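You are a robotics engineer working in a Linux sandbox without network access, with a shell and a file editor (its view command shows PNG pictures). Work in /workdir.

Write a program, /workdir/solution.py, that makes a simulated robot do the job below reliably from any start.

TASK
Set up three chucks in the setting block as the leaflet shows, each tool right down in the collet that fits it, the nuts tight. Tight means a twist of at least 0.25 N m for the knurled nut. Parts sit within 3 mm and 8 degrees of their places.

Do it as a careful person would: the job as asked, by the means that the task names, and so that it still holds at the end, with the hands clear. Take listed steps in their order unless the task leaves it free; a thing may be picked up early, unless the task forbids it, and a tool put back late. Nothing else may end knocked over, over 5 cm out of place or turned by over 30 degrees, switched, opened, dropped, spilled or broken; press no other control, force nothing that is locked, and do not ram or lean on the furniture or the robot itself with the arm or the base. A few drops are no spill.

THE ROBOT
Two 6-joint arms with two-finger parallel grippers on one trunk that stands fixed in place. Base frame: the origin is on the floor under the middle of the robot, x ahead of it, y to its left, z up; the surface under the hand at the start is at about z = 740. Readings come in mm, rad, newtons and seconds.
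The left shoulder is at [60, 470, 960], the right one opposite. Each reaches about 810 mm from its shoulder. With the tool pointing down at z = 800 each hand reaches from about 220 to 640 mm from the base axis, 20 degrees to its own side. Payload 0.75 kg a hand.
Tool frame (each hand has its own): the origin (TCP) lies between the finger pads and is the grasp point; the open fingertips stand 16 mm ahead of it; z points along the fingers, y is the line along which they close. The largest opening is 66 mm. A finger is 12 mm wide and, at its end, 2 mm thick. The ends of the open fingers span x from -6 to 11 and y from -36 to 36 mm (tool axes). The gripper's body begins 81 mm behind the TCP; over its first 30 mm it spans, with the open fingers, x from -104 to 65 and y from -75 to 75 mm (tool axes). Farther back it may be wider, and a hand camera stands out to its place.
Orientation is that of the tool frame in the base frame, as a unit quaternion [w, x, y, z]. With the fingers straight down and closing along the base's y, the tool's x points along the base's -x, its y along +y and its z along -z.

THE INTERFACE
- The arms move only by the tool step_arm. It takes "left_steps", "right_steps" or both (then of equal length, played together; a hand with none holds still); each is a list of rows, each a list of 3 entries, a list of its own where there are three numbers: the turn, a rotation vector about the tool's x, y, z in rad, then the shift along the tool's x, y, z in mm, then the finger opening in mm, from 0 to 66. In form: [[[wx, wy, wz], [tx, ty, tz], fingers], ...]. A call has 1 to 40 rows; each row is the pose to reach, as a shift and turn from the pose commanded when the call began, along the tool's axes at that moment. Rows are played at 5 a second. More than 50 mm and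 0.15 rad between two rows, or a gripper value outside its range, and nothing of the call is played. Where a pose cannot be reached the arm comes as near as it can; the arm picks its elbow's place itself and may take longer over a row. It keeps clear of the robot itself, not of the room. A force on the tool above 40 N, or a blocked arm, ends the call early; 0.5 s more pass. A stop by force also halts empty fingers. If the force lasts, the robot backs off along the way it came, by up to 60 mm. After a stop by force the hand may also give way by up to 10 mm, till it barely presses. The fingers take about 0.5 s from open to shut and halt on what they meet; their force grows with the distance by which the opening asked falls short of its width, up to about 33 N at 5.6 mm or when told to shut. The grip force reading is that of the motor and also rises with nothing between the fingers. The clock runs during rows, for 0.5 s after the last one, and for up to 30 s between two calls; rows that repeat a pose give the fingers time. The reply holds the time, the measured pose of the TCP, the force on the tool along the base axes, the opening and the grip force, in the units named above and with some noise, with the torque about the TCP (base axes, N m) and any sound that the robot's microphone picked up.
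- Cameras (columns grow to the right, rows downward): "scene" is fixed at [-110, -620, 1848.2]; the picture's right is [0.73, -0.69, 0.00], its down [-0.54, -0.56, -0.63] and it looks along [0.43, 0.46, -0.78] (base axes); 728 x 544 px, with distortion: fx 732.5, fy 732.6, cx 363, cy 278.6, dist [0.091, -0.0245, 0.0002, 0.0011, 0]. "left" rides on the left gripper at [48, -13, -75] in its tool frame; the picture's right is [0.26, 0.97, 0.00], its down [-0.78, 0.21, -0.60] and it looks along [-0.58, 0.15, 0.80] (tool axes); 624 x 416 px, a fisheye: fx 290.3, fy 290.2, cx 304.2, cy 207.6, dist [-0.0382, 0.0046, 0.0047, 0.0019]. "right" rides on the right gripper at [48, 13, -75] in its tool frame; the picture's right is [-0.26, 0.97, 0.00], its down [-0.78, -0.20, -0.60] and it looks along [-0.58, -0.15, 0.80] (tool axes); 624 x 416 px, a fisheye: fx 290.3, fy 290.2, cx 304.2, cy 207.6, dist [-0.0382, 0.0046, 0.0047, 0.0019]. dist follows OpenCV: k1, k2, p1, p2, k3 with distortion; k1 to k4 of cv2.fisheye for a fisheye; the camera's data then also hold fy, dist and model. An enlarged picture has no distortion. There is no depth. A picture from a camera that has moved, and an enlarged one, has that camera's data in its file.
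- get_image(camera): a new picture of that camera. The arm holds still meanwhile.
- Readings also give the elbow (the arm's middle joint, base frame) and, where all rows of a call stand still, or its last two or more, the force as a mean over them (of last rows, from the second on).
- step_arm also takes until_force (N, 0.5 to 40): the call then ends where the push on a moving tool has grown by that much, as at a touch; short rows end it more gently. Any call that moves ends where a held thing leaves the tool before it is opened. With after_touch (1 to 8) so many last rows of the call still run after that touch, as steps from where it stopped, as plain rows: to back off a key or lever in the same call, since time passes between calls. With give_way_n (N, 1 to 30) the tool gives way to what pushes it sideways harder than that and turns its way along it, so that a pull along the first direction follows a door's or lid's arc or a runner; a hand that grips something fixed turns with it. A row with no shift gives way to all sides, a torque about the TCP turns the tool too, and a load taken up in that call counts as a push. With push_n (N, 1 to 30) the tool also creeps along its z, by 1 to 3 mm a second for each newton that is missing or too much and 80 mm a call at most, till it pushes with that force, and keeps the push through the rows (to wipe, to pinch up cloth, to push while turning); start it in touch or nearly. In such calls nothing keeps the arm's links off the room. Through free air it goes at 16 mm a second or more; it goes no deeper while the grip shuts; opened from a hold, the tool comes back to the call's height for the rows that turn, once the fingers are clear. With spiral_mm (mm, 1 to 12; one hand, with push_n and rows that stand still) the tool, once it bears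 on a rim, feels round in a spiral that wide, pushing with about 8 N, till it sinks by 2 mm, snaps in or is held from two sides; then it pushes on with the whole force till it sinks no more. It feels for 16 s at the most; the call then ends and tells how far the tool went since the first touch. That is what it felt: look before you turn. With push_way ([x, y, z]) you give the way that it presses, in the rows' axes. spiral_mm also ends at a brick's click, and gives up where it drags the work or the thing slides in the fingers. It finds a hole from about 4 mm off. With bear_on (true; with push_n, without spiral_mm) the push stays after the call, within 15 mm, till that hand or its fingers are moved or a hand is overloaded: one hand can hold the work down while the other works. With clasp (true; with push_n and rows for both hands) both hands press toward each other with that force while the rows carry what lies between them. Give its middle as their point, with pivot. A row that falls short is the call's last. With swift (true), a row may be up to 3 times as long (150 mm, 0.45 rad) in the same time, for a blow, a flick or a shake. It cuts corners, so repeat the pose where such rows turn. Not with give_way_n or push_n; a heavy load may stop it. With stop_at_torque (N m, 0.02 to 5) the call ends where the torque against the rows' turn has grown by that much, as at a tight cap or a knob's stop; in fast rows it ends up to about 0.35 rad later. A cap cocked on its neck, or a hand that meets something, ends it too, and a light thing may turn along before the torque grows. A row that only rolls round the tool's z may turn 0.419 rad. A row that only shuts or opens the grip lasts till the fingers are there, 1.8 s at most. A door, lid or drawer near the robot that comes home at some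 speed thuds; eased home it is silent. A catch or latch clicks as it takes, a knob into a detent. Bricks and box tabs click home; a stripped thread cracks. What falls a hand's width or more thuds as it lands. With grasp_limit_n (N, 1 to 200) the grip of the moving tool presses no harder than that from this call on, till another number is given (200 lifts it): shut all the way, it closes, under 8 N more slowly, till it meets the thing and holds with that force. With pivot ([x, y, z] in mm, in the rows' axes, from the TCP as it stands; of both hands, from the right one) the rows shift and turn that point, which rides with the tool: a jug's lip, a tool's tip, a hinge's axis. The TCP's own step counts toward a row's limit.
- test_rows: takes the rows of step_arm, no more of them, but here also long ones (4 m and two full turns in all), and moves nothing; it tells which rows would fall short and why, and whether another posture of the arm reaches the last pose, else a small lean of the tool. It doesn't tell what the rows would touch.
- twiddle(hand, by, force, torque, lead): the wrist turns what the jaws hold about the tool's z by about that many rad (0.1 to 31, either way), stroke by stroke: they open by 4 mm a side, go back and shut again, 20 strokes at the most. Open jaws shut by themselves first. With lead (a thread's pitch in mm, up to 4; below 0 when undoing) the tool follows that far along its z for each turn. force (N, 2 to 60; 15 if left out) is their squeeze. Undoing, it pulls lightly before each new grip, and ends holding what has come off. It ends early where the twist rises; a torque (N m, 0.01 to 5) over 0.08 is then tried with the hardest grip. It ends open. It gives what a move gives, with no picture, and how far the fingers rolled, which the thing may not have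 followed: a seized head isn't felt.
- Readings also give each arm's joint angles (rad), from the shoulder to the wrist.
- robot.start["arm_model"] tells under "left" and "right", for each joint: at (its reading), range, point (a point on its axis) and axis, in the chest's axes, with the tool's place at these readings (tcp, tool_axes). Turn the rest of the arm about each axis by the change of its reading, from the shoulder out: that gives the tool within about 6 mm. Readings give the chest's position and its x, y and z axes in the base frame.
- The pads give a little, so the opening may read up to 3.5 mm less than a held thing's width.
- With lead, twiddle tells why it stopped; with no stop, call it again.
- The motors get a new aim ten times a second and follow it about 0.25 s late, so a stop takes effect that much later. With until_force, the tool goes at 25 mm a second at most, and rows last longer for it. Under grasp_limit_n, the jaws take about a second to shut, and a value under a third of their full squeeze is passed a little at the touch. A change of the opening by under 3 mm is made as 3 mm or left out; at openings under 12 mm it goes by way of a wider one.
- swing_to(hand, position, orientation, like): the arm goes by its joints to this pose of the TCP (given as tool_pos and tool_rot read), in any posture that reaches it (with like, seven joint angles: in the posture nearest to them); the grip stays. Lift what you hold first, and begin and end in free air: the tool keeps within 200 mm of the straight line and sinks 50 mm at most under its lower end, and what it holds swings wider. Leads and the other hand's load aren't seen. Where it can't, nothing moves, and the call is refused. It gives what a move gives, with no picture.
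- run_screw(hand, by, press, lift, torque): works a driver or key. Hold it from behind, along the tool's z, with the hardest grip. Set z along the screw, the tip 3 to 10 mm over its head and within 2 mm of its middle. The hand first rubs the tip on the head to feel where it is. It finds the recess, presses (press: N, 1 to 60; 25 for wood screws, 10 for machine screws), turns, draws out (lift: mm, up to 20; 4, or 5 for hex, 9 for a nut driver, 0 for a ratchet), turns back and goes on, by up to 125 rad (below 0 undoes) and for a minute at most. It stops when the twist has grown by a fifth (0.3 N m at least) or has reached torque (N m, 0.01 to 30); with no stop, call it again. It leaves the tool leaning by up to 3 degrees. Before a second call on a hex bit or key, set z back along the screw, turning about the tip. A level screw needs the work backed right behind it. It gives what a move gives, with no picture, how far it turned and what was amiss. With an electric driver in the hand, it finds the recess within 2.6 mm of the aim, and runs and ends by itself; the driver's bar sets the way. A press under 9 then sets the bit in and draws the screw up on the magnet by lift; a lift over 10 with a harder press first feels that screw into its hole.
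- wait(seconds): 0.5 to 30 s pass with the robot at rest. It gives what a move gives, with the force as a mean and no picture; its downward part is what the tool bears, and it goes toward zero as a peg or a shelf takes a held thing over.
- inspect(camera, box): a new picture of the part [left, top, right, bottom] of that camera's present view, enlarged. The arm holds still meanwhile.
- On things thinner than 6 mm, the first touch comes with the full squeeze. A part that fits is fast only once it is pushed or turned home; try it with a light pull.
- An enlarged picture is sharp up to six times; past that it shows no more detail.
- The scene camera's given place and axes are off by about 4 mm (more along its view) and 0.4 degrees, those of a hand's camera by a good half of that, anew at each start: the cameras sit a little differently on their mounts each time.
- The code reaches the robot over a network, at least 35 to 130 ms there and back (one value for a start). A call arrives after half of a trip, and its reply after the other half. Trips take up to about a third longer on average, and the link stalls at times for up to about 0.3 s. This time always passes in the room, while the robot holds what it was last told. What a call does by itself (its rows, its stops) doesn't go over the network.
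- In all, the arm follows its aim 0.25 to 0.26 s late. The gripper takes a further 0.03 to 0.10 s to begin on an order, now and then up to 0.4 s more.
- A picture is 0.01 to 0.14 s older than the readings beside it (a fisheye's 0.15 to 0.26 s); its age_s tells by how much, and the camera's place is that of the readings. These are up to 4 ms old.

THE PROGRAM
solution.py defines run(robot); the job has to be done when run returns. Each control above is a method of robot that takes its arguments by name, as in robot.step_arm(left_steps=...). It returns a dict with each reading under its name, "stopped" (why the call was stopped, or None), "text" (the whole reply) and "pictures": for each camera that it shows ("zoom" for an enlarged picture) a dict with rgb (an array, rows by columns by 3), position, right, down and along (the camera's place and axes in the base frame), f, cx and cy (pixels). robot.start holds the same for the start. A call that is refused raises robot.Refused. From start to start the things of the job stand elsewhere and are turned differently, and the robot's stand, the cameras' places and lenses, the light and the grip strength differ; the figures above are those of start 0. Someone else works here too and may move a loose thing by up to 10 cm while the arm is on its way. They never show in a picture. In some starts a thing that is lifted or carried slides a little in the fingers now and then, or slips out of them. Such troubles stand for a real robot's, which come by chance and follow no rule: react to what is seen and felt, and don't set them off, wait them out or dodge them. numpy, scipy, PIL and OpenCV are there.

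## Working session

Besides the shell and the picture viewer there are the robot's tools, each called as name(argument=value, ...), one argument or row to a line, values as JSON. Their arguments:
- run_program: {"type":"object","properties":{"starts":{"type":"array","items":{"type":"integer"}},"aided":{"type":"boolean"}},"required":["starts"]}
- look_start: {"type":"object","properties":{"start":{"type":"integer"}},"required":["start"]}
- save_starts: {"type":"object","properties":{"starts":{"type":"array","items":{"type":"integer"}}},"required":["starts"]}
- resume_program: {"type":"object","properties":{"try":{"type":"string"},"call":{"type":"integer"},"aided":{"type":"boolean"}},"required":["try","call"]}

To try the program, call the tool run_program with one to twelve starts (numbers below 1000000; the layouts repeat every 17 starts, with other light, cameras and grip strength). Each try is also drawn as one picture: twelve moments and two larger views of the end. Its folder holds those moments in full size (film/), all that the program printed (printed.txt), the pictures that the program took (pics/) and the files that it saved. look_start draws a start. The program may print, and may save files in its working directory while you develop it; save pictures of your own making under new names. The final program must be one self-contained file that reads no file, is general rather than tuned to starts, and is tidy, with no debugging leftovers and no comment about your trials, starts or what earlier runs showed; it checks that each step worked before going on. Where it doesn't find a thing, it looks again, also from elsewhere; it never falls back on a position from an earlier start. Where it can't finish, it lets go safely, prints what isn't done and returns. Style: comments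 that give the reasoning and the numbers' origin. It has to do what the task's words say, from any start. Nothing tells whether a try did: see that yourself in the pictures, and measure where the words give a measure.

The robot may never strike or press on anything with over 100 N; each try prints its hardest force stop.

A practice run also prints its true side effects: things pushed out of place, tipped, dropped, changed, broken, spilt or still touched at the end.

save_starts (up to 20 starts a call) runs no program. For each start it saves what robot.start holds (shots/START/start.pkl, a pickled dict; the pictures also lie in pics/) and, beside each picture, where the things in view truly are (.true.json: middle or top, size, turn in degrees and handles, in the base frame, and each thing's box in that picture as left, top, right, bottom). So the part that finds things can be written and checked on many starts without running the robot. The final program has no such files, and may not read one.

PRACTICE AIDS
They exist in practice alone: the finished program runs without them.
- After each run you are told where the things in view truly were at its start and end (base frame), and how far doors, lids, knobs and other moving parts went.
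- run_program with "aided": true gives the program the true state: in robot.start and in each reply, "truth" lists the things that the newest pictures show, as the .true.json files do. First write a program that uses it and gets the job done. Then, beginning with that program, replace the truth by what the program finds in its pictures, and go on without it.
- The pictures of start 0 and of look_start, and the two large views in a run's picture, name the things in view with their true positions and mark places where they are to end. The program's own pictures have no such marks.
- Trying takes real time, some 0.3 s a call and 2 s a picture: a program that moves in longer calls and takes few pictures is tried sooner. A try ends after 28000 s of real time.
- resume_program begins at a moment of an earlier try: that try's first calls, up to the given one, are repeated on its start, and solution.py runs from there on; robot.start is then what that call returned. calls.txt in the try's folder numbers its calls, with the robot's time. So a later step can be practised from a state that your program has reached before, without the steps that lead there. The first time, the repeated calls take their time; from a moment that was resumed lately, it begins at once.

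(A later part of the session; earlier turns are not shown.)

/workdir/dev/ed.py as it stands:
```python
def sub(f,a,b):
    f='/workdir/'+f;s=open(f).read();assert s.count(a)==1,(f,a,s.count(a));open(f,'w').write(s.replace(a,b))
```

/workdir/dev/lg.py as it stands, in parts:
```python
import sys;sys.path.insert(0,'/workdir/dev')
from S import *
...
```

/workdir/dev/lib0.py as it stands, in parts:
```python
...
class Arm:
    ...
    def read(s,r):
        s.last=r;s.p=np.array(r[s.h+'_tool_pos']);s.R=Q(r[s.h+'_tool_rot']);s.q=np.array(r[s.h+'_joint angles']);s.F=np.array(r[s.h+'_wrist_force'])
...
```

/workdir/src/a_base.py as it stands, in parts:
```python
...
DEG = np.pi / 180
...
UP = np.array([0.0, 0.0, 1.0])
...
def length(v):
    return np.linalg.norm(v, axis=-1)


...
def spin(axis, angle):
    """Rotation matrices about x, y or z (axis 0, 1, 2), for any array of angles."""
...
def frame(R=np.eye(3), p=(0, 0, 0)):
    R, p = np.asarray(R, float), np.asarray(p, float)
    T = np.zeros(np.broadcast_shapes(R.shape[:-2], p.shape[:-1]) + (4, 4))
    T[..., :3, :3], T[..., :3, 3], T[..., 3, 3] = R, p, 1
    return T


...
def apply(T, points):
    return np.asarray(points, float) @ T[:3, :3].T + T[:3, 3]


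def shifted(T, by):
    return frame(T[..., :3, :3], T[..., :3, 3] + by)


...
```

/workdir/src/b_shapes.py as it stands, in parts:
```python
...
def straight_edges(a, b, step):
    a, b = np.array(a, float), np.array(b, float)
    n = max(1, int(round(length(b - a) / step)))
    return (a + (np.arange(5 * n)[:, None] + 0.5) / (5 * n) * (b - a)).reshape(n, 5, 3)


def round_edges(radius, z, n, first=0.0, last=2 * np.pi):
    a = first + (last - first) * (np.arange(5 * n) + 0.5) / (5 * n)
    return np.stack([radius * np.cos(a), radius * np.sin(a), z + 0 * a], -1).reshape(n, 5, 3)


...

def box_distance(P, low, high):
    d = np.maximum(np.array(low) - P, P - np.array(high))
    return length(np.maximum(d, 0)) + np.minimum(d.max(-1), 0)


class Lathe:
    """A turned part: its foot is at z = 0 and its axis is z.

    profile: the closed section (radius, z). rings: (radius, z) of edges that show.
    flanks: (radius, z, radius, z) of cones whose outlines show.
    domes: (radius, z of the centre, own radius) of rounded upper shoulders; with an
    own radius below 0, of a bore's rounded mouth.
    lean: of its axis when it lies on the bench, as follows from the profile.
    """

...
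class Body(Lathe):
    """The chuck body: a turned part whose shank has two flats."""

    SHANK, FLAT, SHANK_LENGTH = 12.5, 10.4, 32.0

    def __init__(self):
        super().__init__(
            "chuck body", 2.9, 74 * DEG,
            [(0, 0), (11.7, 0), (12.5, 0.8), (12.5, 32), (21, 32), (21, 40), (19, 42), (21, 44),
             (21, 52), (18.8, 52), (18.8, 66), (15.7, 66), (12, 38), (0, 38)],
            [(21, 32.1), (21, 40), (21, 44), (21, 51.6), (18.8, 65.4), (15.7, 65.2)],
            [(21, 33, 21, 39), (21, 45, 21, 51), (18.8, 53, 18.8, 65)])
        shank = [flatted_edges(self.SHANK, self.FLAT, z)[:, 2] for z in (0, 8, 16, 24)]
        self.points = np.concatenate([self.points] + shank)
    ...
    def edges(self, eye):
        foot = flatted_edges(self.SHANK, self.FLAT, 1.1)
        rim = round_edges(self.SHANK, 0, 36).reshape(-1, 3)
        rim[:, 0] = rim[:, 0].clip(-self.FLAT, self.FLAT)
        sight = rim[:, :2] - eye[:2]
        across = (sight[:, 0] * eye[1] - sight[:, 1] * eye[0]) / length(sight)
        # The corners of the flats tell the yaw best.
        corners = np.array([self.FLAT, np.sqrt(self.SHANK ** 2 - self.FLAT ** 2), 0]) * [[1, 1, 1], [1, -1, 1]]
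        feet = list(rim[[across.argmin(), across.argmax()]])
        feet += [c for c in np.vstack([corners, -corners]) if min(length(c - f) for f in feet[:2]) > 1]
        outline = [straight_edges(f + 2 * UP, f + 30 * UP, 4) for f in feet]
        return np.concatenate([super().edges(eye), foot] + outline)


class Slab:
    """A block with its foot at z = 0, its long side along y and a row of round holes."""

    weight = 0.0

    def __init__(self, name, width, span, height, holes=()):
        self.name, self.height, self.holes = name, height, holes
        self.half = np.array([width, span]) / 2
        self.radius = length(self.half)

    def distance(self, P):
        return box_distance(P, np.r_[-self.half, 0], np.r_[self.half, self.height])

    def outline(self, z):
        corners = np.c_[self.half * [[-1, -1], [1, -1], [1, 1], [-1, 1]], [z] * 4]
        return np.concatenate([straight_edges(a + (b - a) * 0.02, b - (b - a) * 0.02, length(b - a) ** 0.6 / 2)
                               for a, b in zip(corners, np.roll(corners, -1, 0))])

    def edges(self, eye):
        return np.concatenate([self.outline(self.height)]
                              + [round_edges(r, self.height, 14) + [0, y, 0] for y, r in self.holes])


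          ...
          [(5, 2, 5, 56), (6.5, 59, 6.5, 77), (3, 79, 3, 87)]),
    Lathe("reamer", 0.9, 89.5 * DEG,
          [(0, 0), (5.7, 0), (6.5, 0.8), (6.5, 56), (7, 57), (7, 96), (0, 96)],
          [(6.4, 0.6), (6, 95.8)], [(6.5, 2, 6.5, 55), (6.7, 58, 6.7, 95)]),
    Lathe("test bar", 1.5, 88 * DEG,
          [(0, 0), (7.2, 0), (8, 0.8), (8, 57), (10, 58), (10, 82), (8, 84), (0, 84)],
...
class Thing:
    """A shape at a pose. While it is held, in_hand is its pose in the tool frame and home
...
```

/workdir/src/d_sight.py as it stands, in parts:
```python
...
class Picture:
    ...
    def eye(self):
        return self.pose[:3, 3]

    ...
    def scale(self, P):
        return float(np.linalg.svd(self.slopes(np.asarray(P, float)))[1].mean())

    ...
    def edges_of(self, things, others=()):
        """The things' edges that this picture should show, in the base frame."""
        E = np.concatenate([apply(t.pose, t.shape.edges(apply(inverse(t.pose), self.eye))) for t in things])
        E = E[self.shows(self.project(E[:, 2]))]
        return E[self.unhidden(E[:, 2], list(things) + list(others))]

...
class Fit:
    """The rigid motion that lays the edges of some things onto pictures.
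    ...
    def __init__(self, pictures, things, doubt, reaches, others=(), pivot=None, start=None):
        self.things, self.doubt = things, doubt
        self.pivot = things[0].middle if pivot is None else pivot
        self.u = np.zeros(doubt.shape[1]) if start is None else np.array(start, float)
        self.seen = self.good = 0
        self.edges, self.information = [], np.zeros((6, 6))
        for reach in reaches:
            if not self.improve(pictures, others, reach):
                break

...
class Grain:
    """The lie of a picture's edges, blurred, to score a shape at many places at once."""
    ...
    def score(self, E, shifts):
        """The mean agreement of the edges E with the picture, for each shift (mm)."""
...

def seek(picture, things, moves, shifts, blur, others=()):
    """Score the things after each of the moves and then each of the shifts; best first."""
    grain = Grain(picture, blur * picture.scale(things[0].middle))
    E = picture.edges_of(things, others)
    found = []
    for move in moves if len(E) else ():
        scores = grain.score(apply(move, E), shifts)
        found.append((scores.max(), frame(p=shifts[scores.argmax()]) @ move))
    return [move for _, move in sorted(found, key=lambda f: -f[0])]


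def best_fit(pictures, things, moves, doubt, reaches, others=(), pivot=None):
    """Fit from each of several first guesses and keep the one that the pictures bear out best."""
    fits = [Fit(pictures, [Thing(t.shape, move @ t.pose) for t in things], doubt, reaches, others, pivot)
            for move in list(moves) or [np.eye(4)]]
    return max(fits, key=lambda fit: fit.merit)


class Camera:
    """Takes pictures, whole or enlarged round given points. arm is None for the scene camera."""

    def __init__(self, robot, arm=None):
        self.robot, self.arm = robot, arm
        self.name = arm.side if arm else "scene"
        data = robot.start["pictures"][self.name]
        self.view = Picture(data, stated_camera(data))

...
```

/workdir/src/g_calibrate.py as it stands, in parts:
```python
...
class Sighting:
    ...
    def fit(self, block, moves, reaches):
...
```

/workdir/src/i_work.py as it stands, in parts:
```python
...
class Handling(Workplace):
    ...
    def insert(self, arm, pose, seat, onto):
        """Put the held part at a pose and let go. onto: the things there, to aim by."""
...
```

View /tmp/m.png

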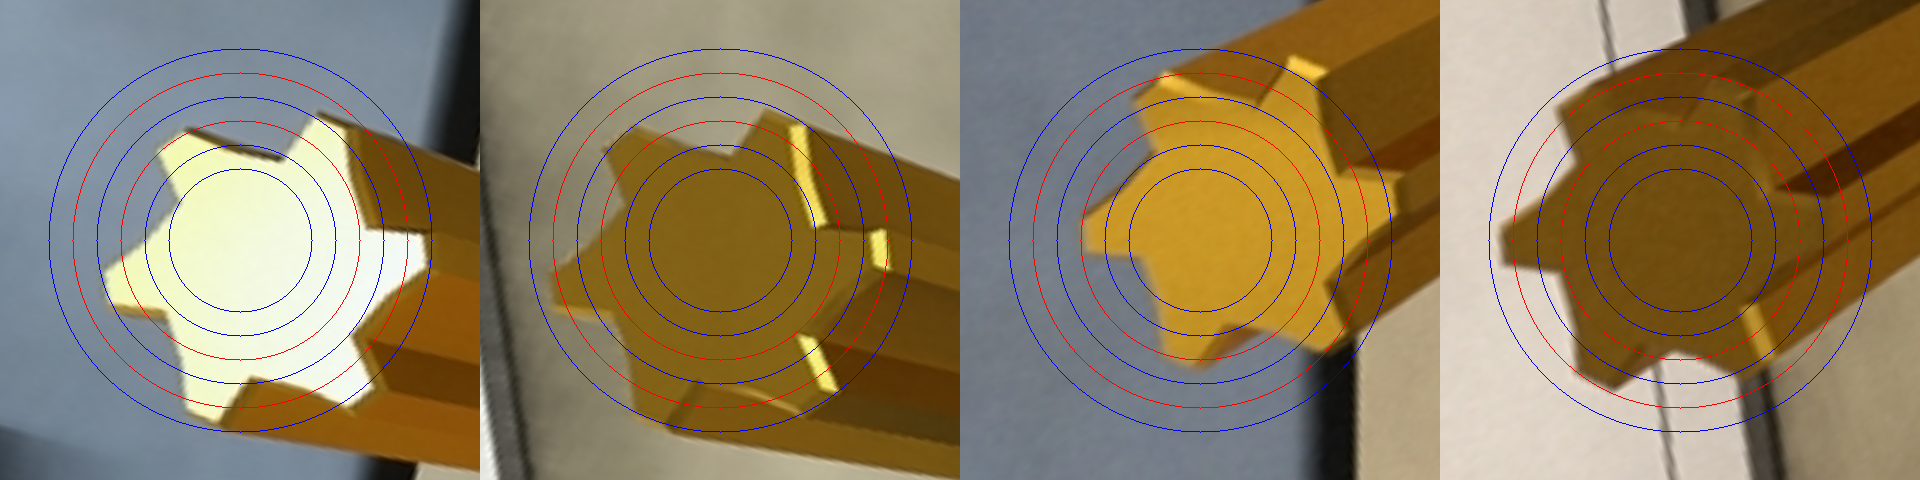

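```bash
cd /workdir; cp -r src /tmp/src_ctx6a; cat > /tmp/e.py <<'E'
import sys;sys.path.insert(0,'/workdir/dev')
from ed import sub
f='src/b_shapes.py'
sub(f,'''class Lathe:
    """A turned part''','''class Shape:
    """What the shapes have in common.

    yaws: turns about its axis at which to seek it. yaw_doubt: how far a fit may turn it on.
    """

    weight, yaws, yaw_doubt = 0.0, (0.0,), 0.0


class Lathe(Shape):
    """A turned part''')
sub(f,'''    SHANK, FLAT, SHANK_LENGTH = 12.5, 10.4, 32.0
''','''    SHANK, FLAT, SHANK_LENGTH = 12.5, 10.4, 32.0
    yaw_doubt = 0.03
''')
sub(f,'''        rim = round_edges(self.SHANK, 0, 36).reshape(-1, 3)
        rim[:, 0] = rim[:, 0].clip(-self.FLAT, self.FLAT)
        sight = rim[:, :2] - eye[:2]
        across = (sight[:, 0] * eye[1] - sight[:, 1] * eye[0]) / length(sight)
''','''        rim = round_edges(self.SHANK, 0, 36).reshape(-1, 3)
        rim[:, 0] = rim[:, 0].clip(-self.FLAT, self.FLAT)
''')
sub(f,'''        feet = list(rim[[across.argmin(), across.argmax()]])
''','''        feet = outermost(rim, eye)
''')
sub(f,'''def box_distance(P''','''def outermost(rim, eye):
    """The two points of a level rim that an eye sees farthest to either side."""
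    sight = rim[:, :2] - eye[:2]
    across = (sight[:, 0] * eye[1] - sight[:, 1] * eye[0]) / length(sight)
    return list(rim[[across.argmin(), across.argmax()]])


def box_distance(P''')
sub(f,'''class Slab:
    """A block with its foot at z = 0, its long side along y and a row of round holes."""

    weight = 0.0

''','''class Reamer(Lathe):
    """Its upper 40 mm have six teeth, which only a hand camera can make out."""

    TOOTH = [(-38.4, 4.65), (-14, 5.2), (0, 6.9), (12.5, 6.9)]       # its corners: degrees, radius
    yaws, yaw_doubt = np.arange(0, 60, 10) * DEG, 0.08

    def __init__(self):
        super().__init__(
            "reamer", 0.9, 89.5 * DEG, [(0, 0), (5.7, 0), (6.5, 0.8), (6.5, 56), (7, 57), (7, 96), (0, 96)],
            [(6.4, 0.6), (6, 95.8)], [(6.5, 2, 6.5, 55), (6.7, 58, 6.7, 95)])
        self.star = np.array([spin(2, (a + 60 * k) * DEG) @ (r, 0, 0) for k in range(6) for a, r in self.TOOTH])

    def edges(self, eye):
        plain = super().edges(eye)
        if length(eye) > 600:
            return plain
        top = self.star + 95.8 * UP
        teeth = [straight_edges(a, b, 3) for a, b in zip(top, np.roll(top, -1, 0))]
        flanks = [straight_edges(f + 58 * UP, f + 95 * UP, 4) for f in outermost(self.star * 7 / 6.9, eye)]
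        return np.concatenate([plain[plain[:, 2, 2] < 56], round_edges(6.4, 55.8, 14)] + teeth + flanks)


class Slab(Shape):
    """A block with its foot at z = 0, its long side along y and a row of round holes."""

''')
sub(f,'''    Lathe("reamer", 0.9, 89.5 * DEG,
          [(0, 0), (5.7, 0), (6.5, 0.8), (6.5, 56), (7, 57), (7, 96), (0, 96)],
          [(6.4, 0.6), (6, 95.8)], [(6.5, 2, 6.5, 55), (6.7, 58, 6.7, 95)]),
''','''    Reamer(),
''')
f='src/d_sight.py'
sub(f,'''        self.things, self.doubt = things, doubt
        self.pivot = things[0].middle if pivot is None else pivot
        self.u = np.zeros(doubt.shape[1]) if''','''        self.things, self.doubt, first = things, doubt, things[0]
        self.pivot = first.middle if pivot is None else pivot
        if first.shape.yaw_doubt:
            axis = first.pose[:3, 2] * first.shape.yaw_doubt
            self.doubt = np.c_[doubt, np.r_[np.cross(axis, self.pivot - first.middle), axis]]
        self.u = np.zeros(self.doubt.shape[1]) if''')
s=open('/workdir/'+f).read()
a=s.index('def seek(');b=s.index('def best_fit')
s=s[:a]+'''def seek(picture, thing, moves, shifts, blur, others=()):
    """Score a thing after each of the moves and then each of the shifts; its best pose for each, best first."""
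    grain, found = Grain(picture, blur * picture.scale(thing.middle)), []
    for pose in thing.pose @ frame(spin(2, thing.shape.yaws)):
        E = picture.edges_of([Thing(thing.shape, pose)], others)
        for move in moves if len(E) else ():
            scores = grain.score(apply(move, E), shifts)
            found.append((scores.max(), shifted(move @ pose, shifts[scores.argmax()])))
    return [pose for _, pose in sorted(found, key=lambda f: -f[0])] or [thing.pose]


def best_fit(picture, shape, poses, doubt, reaches, others=(), pivot=None):
    """Fit from each of several first guesses and keep the one that the picture bears out best."""
    return max((Fit([picture], [Thing(shape, pose)], doubt, reaches, others, pivot) for pose in poses),
               key=lambda fit: fit.merit)


'''+s[s.index('class Camera'):]
open('/workdir/'+f,'w').write(s)
E
python3 /tmp/e.py; grep -n "seek(\|best_fit(\|Fit(\[" src/*.py | cut -c1-190
```

```text
src/d_sight.py:201:def seek(picture, thing, moves, shifts, blur, others=()):
src/d_sight.py:212:def best_fit(picture, shape, poses, doubt, reaches, others=(), pivot=None):
src/d_sight.py:214:    return max((Fit([picture], [Thing(shape, pose)], doubt, reaches, others, pivot) for pose in poses),
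src/e_survey.py:94:                fits += [Fit([self.picture], [Thing(t.shape, T @ t.pose) for t in group],
src/e_survey.py:99:            fit = Fit([self.picture], [thing], doubts(2, 2, yaw=0.02), (2, 1, 1), known)
src/e_survey.py:111:                moves = seek(self.picture, guess, [np.eye(4)], grid(5, 1), 0.7, around)
src/e_survey.py:112:                fits.append(best_fit([self.picture], guess, moves, doubts(1.5, 1.5), (1.5, 1), around))
src/e_survey.py:132:            fits = [Fit([self.picture], [Thing(s, guess.pose)], doubt, (2, 1, 1), known) for s in shapes]
src/g_calibrate.py:32:        self.fit(block, seek(picture, [block], rolls, grid(slack, 2, across), 1.2)[:3], (5, 3, 2, 1, 0.6))
src/g_calibrate.py:36:        fit = best_fit([picture], [block], moves, doubts(10, 10, 10, 0.06, 0.06, 0.06), reaches)
src/h_job.py:32:        shift = seek(picture, [block], [np.eye(4)], grid(30, 1.5), 1.0)[0][:3, 3]
src/h_job.py:34:        fit = Fit([picture], [block], doubt, (3, 2, 1, 0.6), pivot=view.eye,
src/h_job.py:129:            collet.pose = Fit([picture], [collet], doubts(2, 2, 1), (1.5, 1, 0.6), self.bench.besides(collet)).poses[0]
src/h_job.py:143:        moves = seek(picture, [part], turns, grid(slack, 0.7), 0.5, others)[:2]
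src/h_job.py:144:        fit = best_fit([picture], [part], moves, doubt, (1.5, 1, 0.7, 0.5, 0.4), others)
src/h_job.py:164:            body.pose = Fit([picture], [body], doubt, (1, 0.5, 0.4), others).poses[0]
src/h_job.py:187:        fit = Fit([picture], [part], doubt, (1, 0.5, 0.4), others, tcp)
src/h_job.py:188:        moves = seek(picture, [part], [motion(np.r_[0, 0, 0, t], tcp) for t in turns], shifts, 0.5, others)[:3]
src/h_job.py:189:        rival = best_fit([picture], [part], moves, wide, (1.5, 1, 0.5, 0.4), others, tcp)
src/h_job.py:204:        fit = Fit([picture], things, doubts(2, 2, 0.5, 0.002, 0.002, 0.004), (2, 1, 0.5, 0.4),
src/h_job.py:216:        moves = [np.eye(4)] + seek(picture, [part], [np.eye(4)], np.arange(-6, 35, 0.4)[:, None] * UP, 0.4, others)
src/h_job.py:217:        fit = best_fit([picture], [part], moves, doubts(0.5, 0.5, 2, 0.02, 0.02), (1.5, 1, 0.5, 0.4), others)
```

```bash
cd /workdir; wc -l src/*; cat dev/build.py; ls dev
```

```text
   102 src/a_base.py
   298 src/b_shapes.py
   287 src/c_arm.py
   297 src/d_sight.py
   208 src/e_survey.py
   125 src/f_plan.py
    87 src/g_calibrate.py
   223 src/h_job.py
   238 src/i_work.py
   169 src/j_screw.py
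  2034 total
import sys,glob,base64,zlib
def build(extra=None,cp=None,out='/workdir/solution.py',dev=True):
    s=''.join(open(f).read() for f in sorted(glob.glob('/workdir/src/*.py')))
    if dev:s+='\n\n'+open('/workdir/dev/hooks.py').read()
    if cp:s+='\nCP=zlib.decompress(base64.b64decode(%r))\n'%base64.b64encode(zlib.compress(open(cp,'rb').read()))
    elif dev:s+='\nCP=None\n'
    for e in extra or ():s+='\n\n'+open(e).read()
    open(out,'w').write(s.rstrip()+'\n');compile(s,'solution.py','exec')
if __name__=='__main__':
    a=sys.argv[1:]
    if a and a[0]=='final':build(dev=False)
    else:build([x for x in a if x.endswith('.py')],([x for x in a if x.endswith('.pkl')]+[None])[0])
P.py
S.py
build.py
bundle.py
cal1.py
cal2.py
cal3.py
ed.py
hooks.py
hyst.py
lay.py
lg.py
lib0.py
mont.py
mos.py
ms.py
plot.py
prof.py
sag.py
tsur.py
util.py
vis0.py
x1.py
x10.py
x11.py
x12.py
x13.py
x2.py
x3.py
x4.py
x5.py
x6.py
x7.py
x8.py
x9.py
xlib.py
```

```bash
cd /workdir; cat src/a_base.py src/b_shapes.py
```

```text
"""Set up three collet chucks in the setting block, as the leaflet shows.

The order is the leaflet's: the bodies into the sockets T1 to T3, the collets
(small, medium, large), the tools (edge finder, reamer, test bar), then the
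nuts over the tools, screwed tight.

Lengths are in mm, angles in rad, poses are 4 x 4 matrices in the base frame.
"""
from collections import namedtuple
from itertools import islice, permutations

import cv2
import numpy as np
from scipy.optimize import least_squares
from scipy.spatial.transform import Rotation

DEG = np.pi / 180
TABLE = 740.0
UP = np.array([0.0, 0.0, 1.0])


class Trouble(Exception):
    """A step did not work; the message says which."""


# ------------------------------------------------------------------ geometry

def length(v):
    return np.linalg.norm(v, axis=-1)


def unit(v):
    return v / (length(v)[..., None] + 1e-12)


def wrapped(angle, period=2 * np.pi):
    return (angle + period / 2) % period - period / 2


def spin(axis, angle):
    """Rotation matrices about x, y or z (axis 0, 1, 2), for any array of angles."""
    angle = np.asarray(angle, float)
    i, j = (axis + 1) % 3, (axis + 2) % 3
    R = np.zeros(angle.shape + (3, 3))
    R[..., axis, axis] = 1
    R[..., i, i] = R[..., j, j] = np.cos(angle)
    R[..., j, i] = np.sin(angle)
    R[..., i, j] = -np.sin(angle)
    return R


def turn(vector):
    return cv2.Rodrigues(np.array(vector, float))[0]


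def turn_of(R):
    return Rotation.from_matrix(R).as_rotvec()


def frame(R=np.eye(3), p=(0, 0, 0)):
    R, p = np.asarray(R, float), np.asarray(p, float)
    T = np.zeros(np.broadcast_shapes(R.shape[:-2], p.shape[:-1]) + (4, 4))
    T[..., :3, :3], T[..., :3, 3], T[..., 3, 3] = R, p, 1
    return T


def inverse(T):
    back = np.swapaxes(T[..., :3, :3], -1, -2)
    return frame(back, -(back @ T[..., :3, 3:])[..., 0])


def apply(T, points):
    return np.asarray(points, float) @ T[:3, :3].T + T[:3, 3]


def shifted(T, by):
    return frame(T[..., :3, :3], T[..., :3, 3] + by)


def motion(x, about):
    """The rigid motion that turns by x[3:6] about a point and shifts by x[:3]."""
    R = turn(x[3:6])
    return frame(R, about + x[:3] - R @ about)


def standing(x, y, z=TABLE, yaw=0.0):
    return frame(spin(2, yaw), (x, y, z))


def yaw_of(T):
    return np.arctan2(T[1, 0], T[0, 0])


def lean_of(T):
    return np.arccos(np.clip(T[2, 2], -1, 1))


def hand_axes(heading, tilt):
    """Fingers raised by tilt from straight down toward heading; they close level."""
    return spin(2, heading) @ spin(1, -np.asarray(tilt)) @ np.diag([-1.0, 1.0, -1.0])


# -------------------------------------------------------------------- shapes
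# Sizes were read off enlarged pictures of the parts. An edge is handled as a
# short run of 5 points; shapes give the edges that an eye would see of them.

def straight_edges(a, b, step):
    a, b = np.array(a, float), np.array(b, float)
    n = max(1, int(round(length(b - a) / step)))
    return (a + (np.arange(5 * n)[:, None] + 0.5) / (5 * n) * (b - a)).reshape(n, 5, 3)


def round_edges(radius, z, n, first=0.0, last=2 * np.pi):
    a = first + (last - first) * (np.arange(5 * n) + 0.5) / (5 * n)
    return np.stack([radius * np.cos(a), radius * np.sin(a), z + 0 * a], -1).reshape(n, 5, 3)


def flatted_edges(radius, flat, z):
    """The outline of a round shank with two flats across x."""
    a = np.arccos(flat / radius)
    half = 0.9 * radius * np.sin(a)
    side = np.concatenate([straight_edges((flat, -half, z), (flat, half, z), half / 2),
                           round_edges(radius, z, 8, a + 0.04, np.pi - a - 0.04)])
    return np.concatenate([side, side * [-1, -1, 1]])


def outermost(rim, eye):
    """The two points of a level rim that an eye sees farthest to either side."""
    sight = rim[:, :2] - eye[:2]
    across = (sight[:, 0] * eye[1] - sight[:, 1] * eye[0]) / length(sight)
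    return list(rim[[across.argmin(), across.argmax()]])


def box_distance(P, low, high):
    d = np.maximum(np.array(low) - P, P - np.array(high))
    return length(np.maximum(d, 0)) + np.minimum(d.max(-1), 0)


class Shape:
    """What the shapes have in common.

    yaws: turns about its axis at which to seek it. yaw_doubt: how far a fit may turn it on.
    """

    weight, yaws, yaw_doubt = 0.0, (0.0,), 0.0


class Lathe(Shape):
    """A turned part: its foot is at z = 0 and its axis is z.

    profile: the closed section (radius, z). rings: (radius, z) of edges that show.
    flanks: (radius, z, radius, z) of cones whose outlines show.
    domes: (radius, z of the centre, own radius) of rounded upper shoulders; with an
    own radius below 0, of a bore's rounded mouth.
    lean: of its axis when it lies on the bench, as follows from the profile.
    """

    GRAIN = 4

    def __init__(self, name, weight, lean, profile, rings, flanks, domes=()):
        self.name, self.weight = name, weight
        self.rings, self.flanks, self.domes = rings, flanks, domes
        self.profile = np.array(profile, float)
        self.radius, self.height = self.profile.max(0)
        lowest = (self.profile @ [-np.sin(lean), np.cos(lean)]).min()
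        self.lying = frame(spin(1, lean), (-self.height / 2 * np.sin(lean), 0, -lowest))
        size = (int((self.height + 8) * self.GRAIN), int((self.radius + 4) * self.GRAIN))
        solid = np.zeros(size, np.uint8)
        corners = np.round((self.profile + [0, 4]) * self.GRAIN * 16).astype(np.int32)
        cv2.fillPoly(solid, [corners], 1, shift=4)
        self.field = (cv2.distanceTransform(1 - solid, cv2.DIST_L2, 5)
                      - cv2.distanceTransform(solid, cv2.DIST_L2, 5)) / self.GRAIN
        self.points = np.concatenate([
            round_edges(r, z, 3).reshape(-1, 3)
            for r0, z0, r1, z1 in flanks
            for r, z in np.linspace((r0, z0), (r1, z1), 2 + int(abs(z1 - z0) / 8))])

    def distance(self, P):
        row, column = (P[..., 2] + 4) * self.GRAIN, np.hypot(P[..., 0], P[..., 1]) * self.GRAIN
        i = np.clip(row, 0, self.field.shape[0] - 1)
        j = np.minimum(column, self.field.shape[1] - 1)
        beyond = np.hypot(row - i, column - j) / self.GRAIN
        return self.field[np.rint(i).astype(int), np.rint(j).astype(int)] + beyond

    def edges(self, eye):
        found = [round_edges(r, z, int(10 + r * 0.7)) for r, z in self.rings]
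        away, bearing = np.hypot(eye[0], eye[1]), np.arctan2(eye[1], eye[0])
        for r0, z0, r1, z1 in self.flanks:
            cosine = (r0 + (r1 - r0) / (z1 - z0) * (eye[2] - z0)) / (away + 1e-9)
            if abs(cosine) < 0.97:
                for a in bearing + np.arccos(cosine) * np.array([-1, 1]):
                    c, s = np.cos(a), np.sin(a)
                    found.append(straight_edges((r0 * c, r0 * s, z0), (r1 * c, r1 * s, z1), 4))
        for r, z, size in self.domes:
            core = round_edges(r, z, int(14 + r))
            outward = unit(core * [1, 1, 0]) * np.sign(size)
            slope = np.arctan(((core - eye) * outward).sum(-1) / (eye[2] - z + 1e-9))[..., None]
            # Where a mouth faces the eye, its edge is where the dark of the bore begins.
            slope = np.maximum(slope, 0) if size < 0 else slope
            found.append((core + abs(size) * (np.cos(slope) * outward + np.sin(slope) * UP))[slope[:, 2, 0] > -0.1])
        return np.concatenate(found)


class Body(Lathe):
    """The chuck body: a turned part whose shank has two flats."""

    SHANK, FLAT, SHANK_LENGTH = 12.5, 10.4, 32.0
    yaw_doubt = 0.03

    def __init__(self):
        super().__init__(
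            "chuck body", 2.9, 74 * DEG,
            [(0, 0), (11.7, 0), (12.5, 0.8), (12.5, 32), (21, 32), (21, 40), (19, 42), (21, 44),
             (21, 52), (18.8, 52), (18.8, 66), (15.7, 66), (12, 38), (0, 38)],
            [(21, 32.1), (21, 40), (21, 44), (21, 51.6), (18.8, 65.4), (15.7, 65.2)],
            [(21, 33, 21, 39), (21, 45, 21, 51), (18.8, 53, 18.8, 65)])
        shank = [flatted_edges(self.SHANK, self.FLAT, z)[:, 2] for z in (0, 8, 16, 24)]
        self.points = np.concatenate([self.points] + shank)

    def distance(self, P):
        cut = np.minimum(np.abs(P[..., 0]) - self.FLAT, self.SHANK_LENGTH - P[..., 2])
        return np.maximum(super().distance(P), cut)

    def edges(self, eye):
        foot = flatted_edges(self.SHANK, self.FLAT, 1.1)
        rim = round_edges(self.SHANK, 0, 36).reshape(-1, 3)
        rim[:, 0] = rim[:, 0].clip(-self.FLAT, self.FLAT)
        # The corners of the flats tell the yaw best.
        corners = np.array([self.FLAT, np.sqrt(self.SHANK ** 2 - self.FLAT ** 2), 0]) * [[1, 1, 1], [1, -1, 1]]
        feet = outermost(rim, eye)
        feet += [c for c in np.vstack([corners, -corners]) if min(length(c - f) for f in feet[:2]) > 1]
        outline = [straight_edges(f + 2 * UP, f + 30 * UP, 4) for f in feet]
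        return np.concatenate([super().edges(eye), foot] + outline)


class Reamer(Lathe):
    """Its upper 40 mm have six teeth, which only a hand camera can make out."""

    TOOTH = [(-38.4, 4.65), (-14, 5.2), (0, 6.9), (12.5, 6.9)]       # its corners: degrees, radius
    yaws, yaw_doubt = np.arange(0, 60, 10) * DEG, 0.08

    def __init__(self):
        super().__init__(
            "reamer", 0.9, 89.5 * DEG, [(0, 0), (5.7, 0), (6.5, 0.8), (6.5, 56), (7, 57), (7, 96), (0, 96)],
            [(6.4, 0.6), (6, 95.8)], [(6.5, 2, 6.5, 55), (6.7, 58, 6.7, 95)])
        self.star = np.array([spin(2, (a + 60 * k) * DEG) @ (r, 0, 0) for k in range(6) for a, r in self.TOOTH])

    def edges(self, eye):
        plain = super().edges(eye)
        if length(eye) > 600:
            return plain
        top = self.star + 95.8 * UP
        teeth = [straight_edges(a, b, 3) for a, b in zip(top, np.roll(top, -1, 0))]
        flanks = [straight_edges(f + 58 * UP, f + 95 * UP, 4) for f in outermost(self.star * 7 / 6.9, eye)]
        return np.concatenate([plain[plain[:, 2, 2] < 56], round_edges(6.4, 55.8, 14)] + teeth + flanks)


class Slab(Shape):
    """A block with its foot at z = 0, its long side along y and a row of round holes."""

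    def __init__(self, name, width, span, height, holes=()):
        self.name, self.height, self.holes = name, height, holes
        self.half = np.array([width, span]) / 2
        self.radius = length(self.half)

    def distance(self, P):
        return box_distance(P, np.r_[-self.half, 0], np.r_[self.half, self.height])

    def outline(self, z):
        corners = np.c_[self.half * [[-1, -1], [1, -1], [1, 1], [-1, 1]], [z] * 4]
        return np.concatenate([straight_edges(a + (b - a) * 0.02, b - (b - a) * 0.02, length(b - a) ** 0.6 / 2)
                               for a, b in zip(corners, np.roll(corners, -1, 0))])

    def edges(self, eye):
        return np.concatenate([self.outline(self.height)]
                              + [round_edges(r, self.height, 14) + [0, y, 0] for y, r in self.holes])


class SettingBlock(Slab):
    """The bolted block: three flatted sockets, T1 at +y, on a flange."""

    SOCKETS = (75.0, 0.0, -75.0)
    RADIUS, FLAT, CHAMFER = 12.7, 10.6, 0.5

    def __init__(self):
        super().__init__("setting block", 56, 216, 40)

    def distance(self, P):
        y = P[..., 1] - np.clip(np.rint(P[..., 1] / 75), -1, 1) * 75
        socket = np.minimum(self.RADIUS - np.hypot(P[..., 0], y), self.FLAT - np.abs(P[..., 0]))
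        # The flange is 8 thick; its bolts' heads stand 5 more above it.
        return np.minimum(np.maximum(super().distance(P), socket),
                          np.maximum(box_distance(P, (-46, -112, 0), (46, 112, 13)), socket))

    def edges(self, eye):
        found = [self.outline(self.height)]
        for y in self.SOCKETS:
            inner = flatted_edges(self.RADIUS, self.FLAT, self.height - self.CHAMFER) + [0, y, 0]
            outer = flatted_edges(self.RADIUS + self.CHAMFER, self.FLAT + self.CHAMFER, self.height) + [0, y, 0]
            # Where the chamfer faces the eye, the dark of the hole begins at its inner edge.
            normal = np.cross(outer[:, 2] - inner[:, 2], inner[:, -1] - inner[:, 0])
            faces = (normal * (eye - inner[:, 2])).sum(1) > 0
            found.append(np.where(faces[:, None, None], inner, outer))
        return np.concatenate(found)


class Collet(Lathe):
    def __init__(self, name, bore):
        super().__init__(
            name, 1.1, 81 * DEG,
            [(bore, 0), (11.5, 0), (15.3, 26), (14, 27), (16, 29.5), (16, 34), (12.5, 34),
             (12.5, 38.5), (11, 40), (bore + 1, 40), (bore, 39)],
            [(11.5, 0.4), (15.4, 25.7), (16, 29.3), (16, 33.5)],
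            [(11.7, 1, 15.2, 25), (16, 30, 16, 33)], [(10.6, 37.8, 2), (bore + 1, 39, -1)])
        self.bore = bore


BODY = Body()
COLLETS = [Collet("small collet", 5), Collet("medium collet", 6.5), Collet("large collet", 8)]
TOOLS = [
    Lathe("edge finder", 0.5, 88.5 * DEG,
          [(0, 0), (4.2, 0), (5, 0.8), (5, 57), (6.5, 58), (6.5, 78), (3, 78), (3, 88), (0, 88)],
          [(4.9, 0.6), (6.5, 62.2), (6.5, 72.2), (6.4, 77.8), (2.9, 87.8)],
          [(5, 2, 5, 56), (6.5, 59, 6.5, 77), (3, 79, 3, 87)]),
    Reamer(),
    Lathe("test bar", 1.5, 88 * DEG,
          [(0, 0), (7.2, 0), (8, 0.8), (8, 57), (10, 58), (10, 82), (8, 84), (0, 84)],
          [(7.9, 0.6)], [(8, 2, 8, 56), (10, 59, 10, 81)], [(8, 81.8, 2)])]
NUT = Lathe("knurled nut", 1.4, 90 * DEG,
            [(19.3, 0), (25, 0), (25, 18), (24, 18), (23.5, 21), (21, 23.5), (14.5, 24), (14.2, 20), (19.3, 18)],
            [(24.6, 0.3), (14.4, 23.7)], [(24.8, 1, 24.8, 17)], [(19.4, 19.2, 4.6)])
BLOCK = SettingBlock()
TOOL_BLOCK = Slab("tool block", 48, 160, 34)
CHUCK_BLOCK = Slab("chuck block", 60, 200, 30, [(-66, 13.5), (0, 13.5), (66, 13.5)])


class Thing:
    """A shape at a pose. While it is held, in_hand is its pose in the tool frame and home
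    where it was taken from. A lost thing may be anywhere."""

    def __init__(self, shape, pose):
        self.shape, self.pose = shape, pose
        self.in_hand = self.home = None
        self.yaw_known = self.lost = False

    @property
    def middle(self):
        return apply(self.pose, (0, 0, self.shape.height / 2))

    @property
    def points(self):
        return apply(self.pose, self.shape.points)

    @property
    def upright(self):
        return lean_of(self.pose) < 30 * DEG

    def distance(self, P):
        return self.shape.distance((P - self.pose[:3, 3]) @ self.pose[:3, :3])


class Gripper:
    """The hand's shape at an opening, in the tool frame (measured on pictures of it)."""

    # A finger along z: its span in x, and its thickness outward from the pad.
    FINGER_Z = [-72, -62, -47, -32, 0, 16]
    FINGER = [[-22, -25, -28, -22, -8, -3], [22, 27, 33, 23, 13, 9], [25, 25, 25, 24, 9, 2.5]]
    # Rails, motor, wrist, a second camera's case, the hand camera with its stalk.
    BOXES = [((-22, -75, -100), (22, 75, -72)), ((-25, -22, -135), (25, 22, -100)),
             ((-32, -32, -235), (32, 32, -135)), ((-110, -25, -140), (-22, 25, -95)),
             ((22, -24, -95), (67, 24, -69))]
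    height, radius = 0.0, 250.0

    def __init__(self, opening):
        self.opening = opening

    def distance(self, P):
        """Roughly, and of the fingers alone: enough to tell what they hide."""
        low, high, thick = (np.interp(P[..., 2], self.FINGER_Z, v) for v in self.FINGER)
        out = np.abs(P[..., 1]) - self.opening / 2
        return np.maximum.reduce([low - P[..., 0], P[..., 0] - high, -out, out - thick, P[..., 2] - 16]) - 1.2

    def finger_points(self):
        found = []
        for z in np.r_[16:-10:-4.0, -12:-73:-7.5]:
            low, high, thick = (np.interp(z, self.FINGER_Z, v) for v in self.FINGER)
            for x in np.linspace(low, high, 3 + int((high - low) / 12)):
                found += [(x, side * (self.opening / 2 + y), z) for y in (0, thick) for side in (-1, 1)]
        return np.array(found)

    @classmethod
    def case_points(cls):
        found = []
        for low, high in cls.BOXES:
            axes = [np.linspace(a, b, 2 + int((b - a) / 11)) for a, b in zip(low, high)]
            grid = np.stack(np.meshgrid(*axes), -1).reshape(-1, 3)
            found.append(grid[box_distance(grid, low, high) > -0.1])
        return np.concatenate(found)
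```

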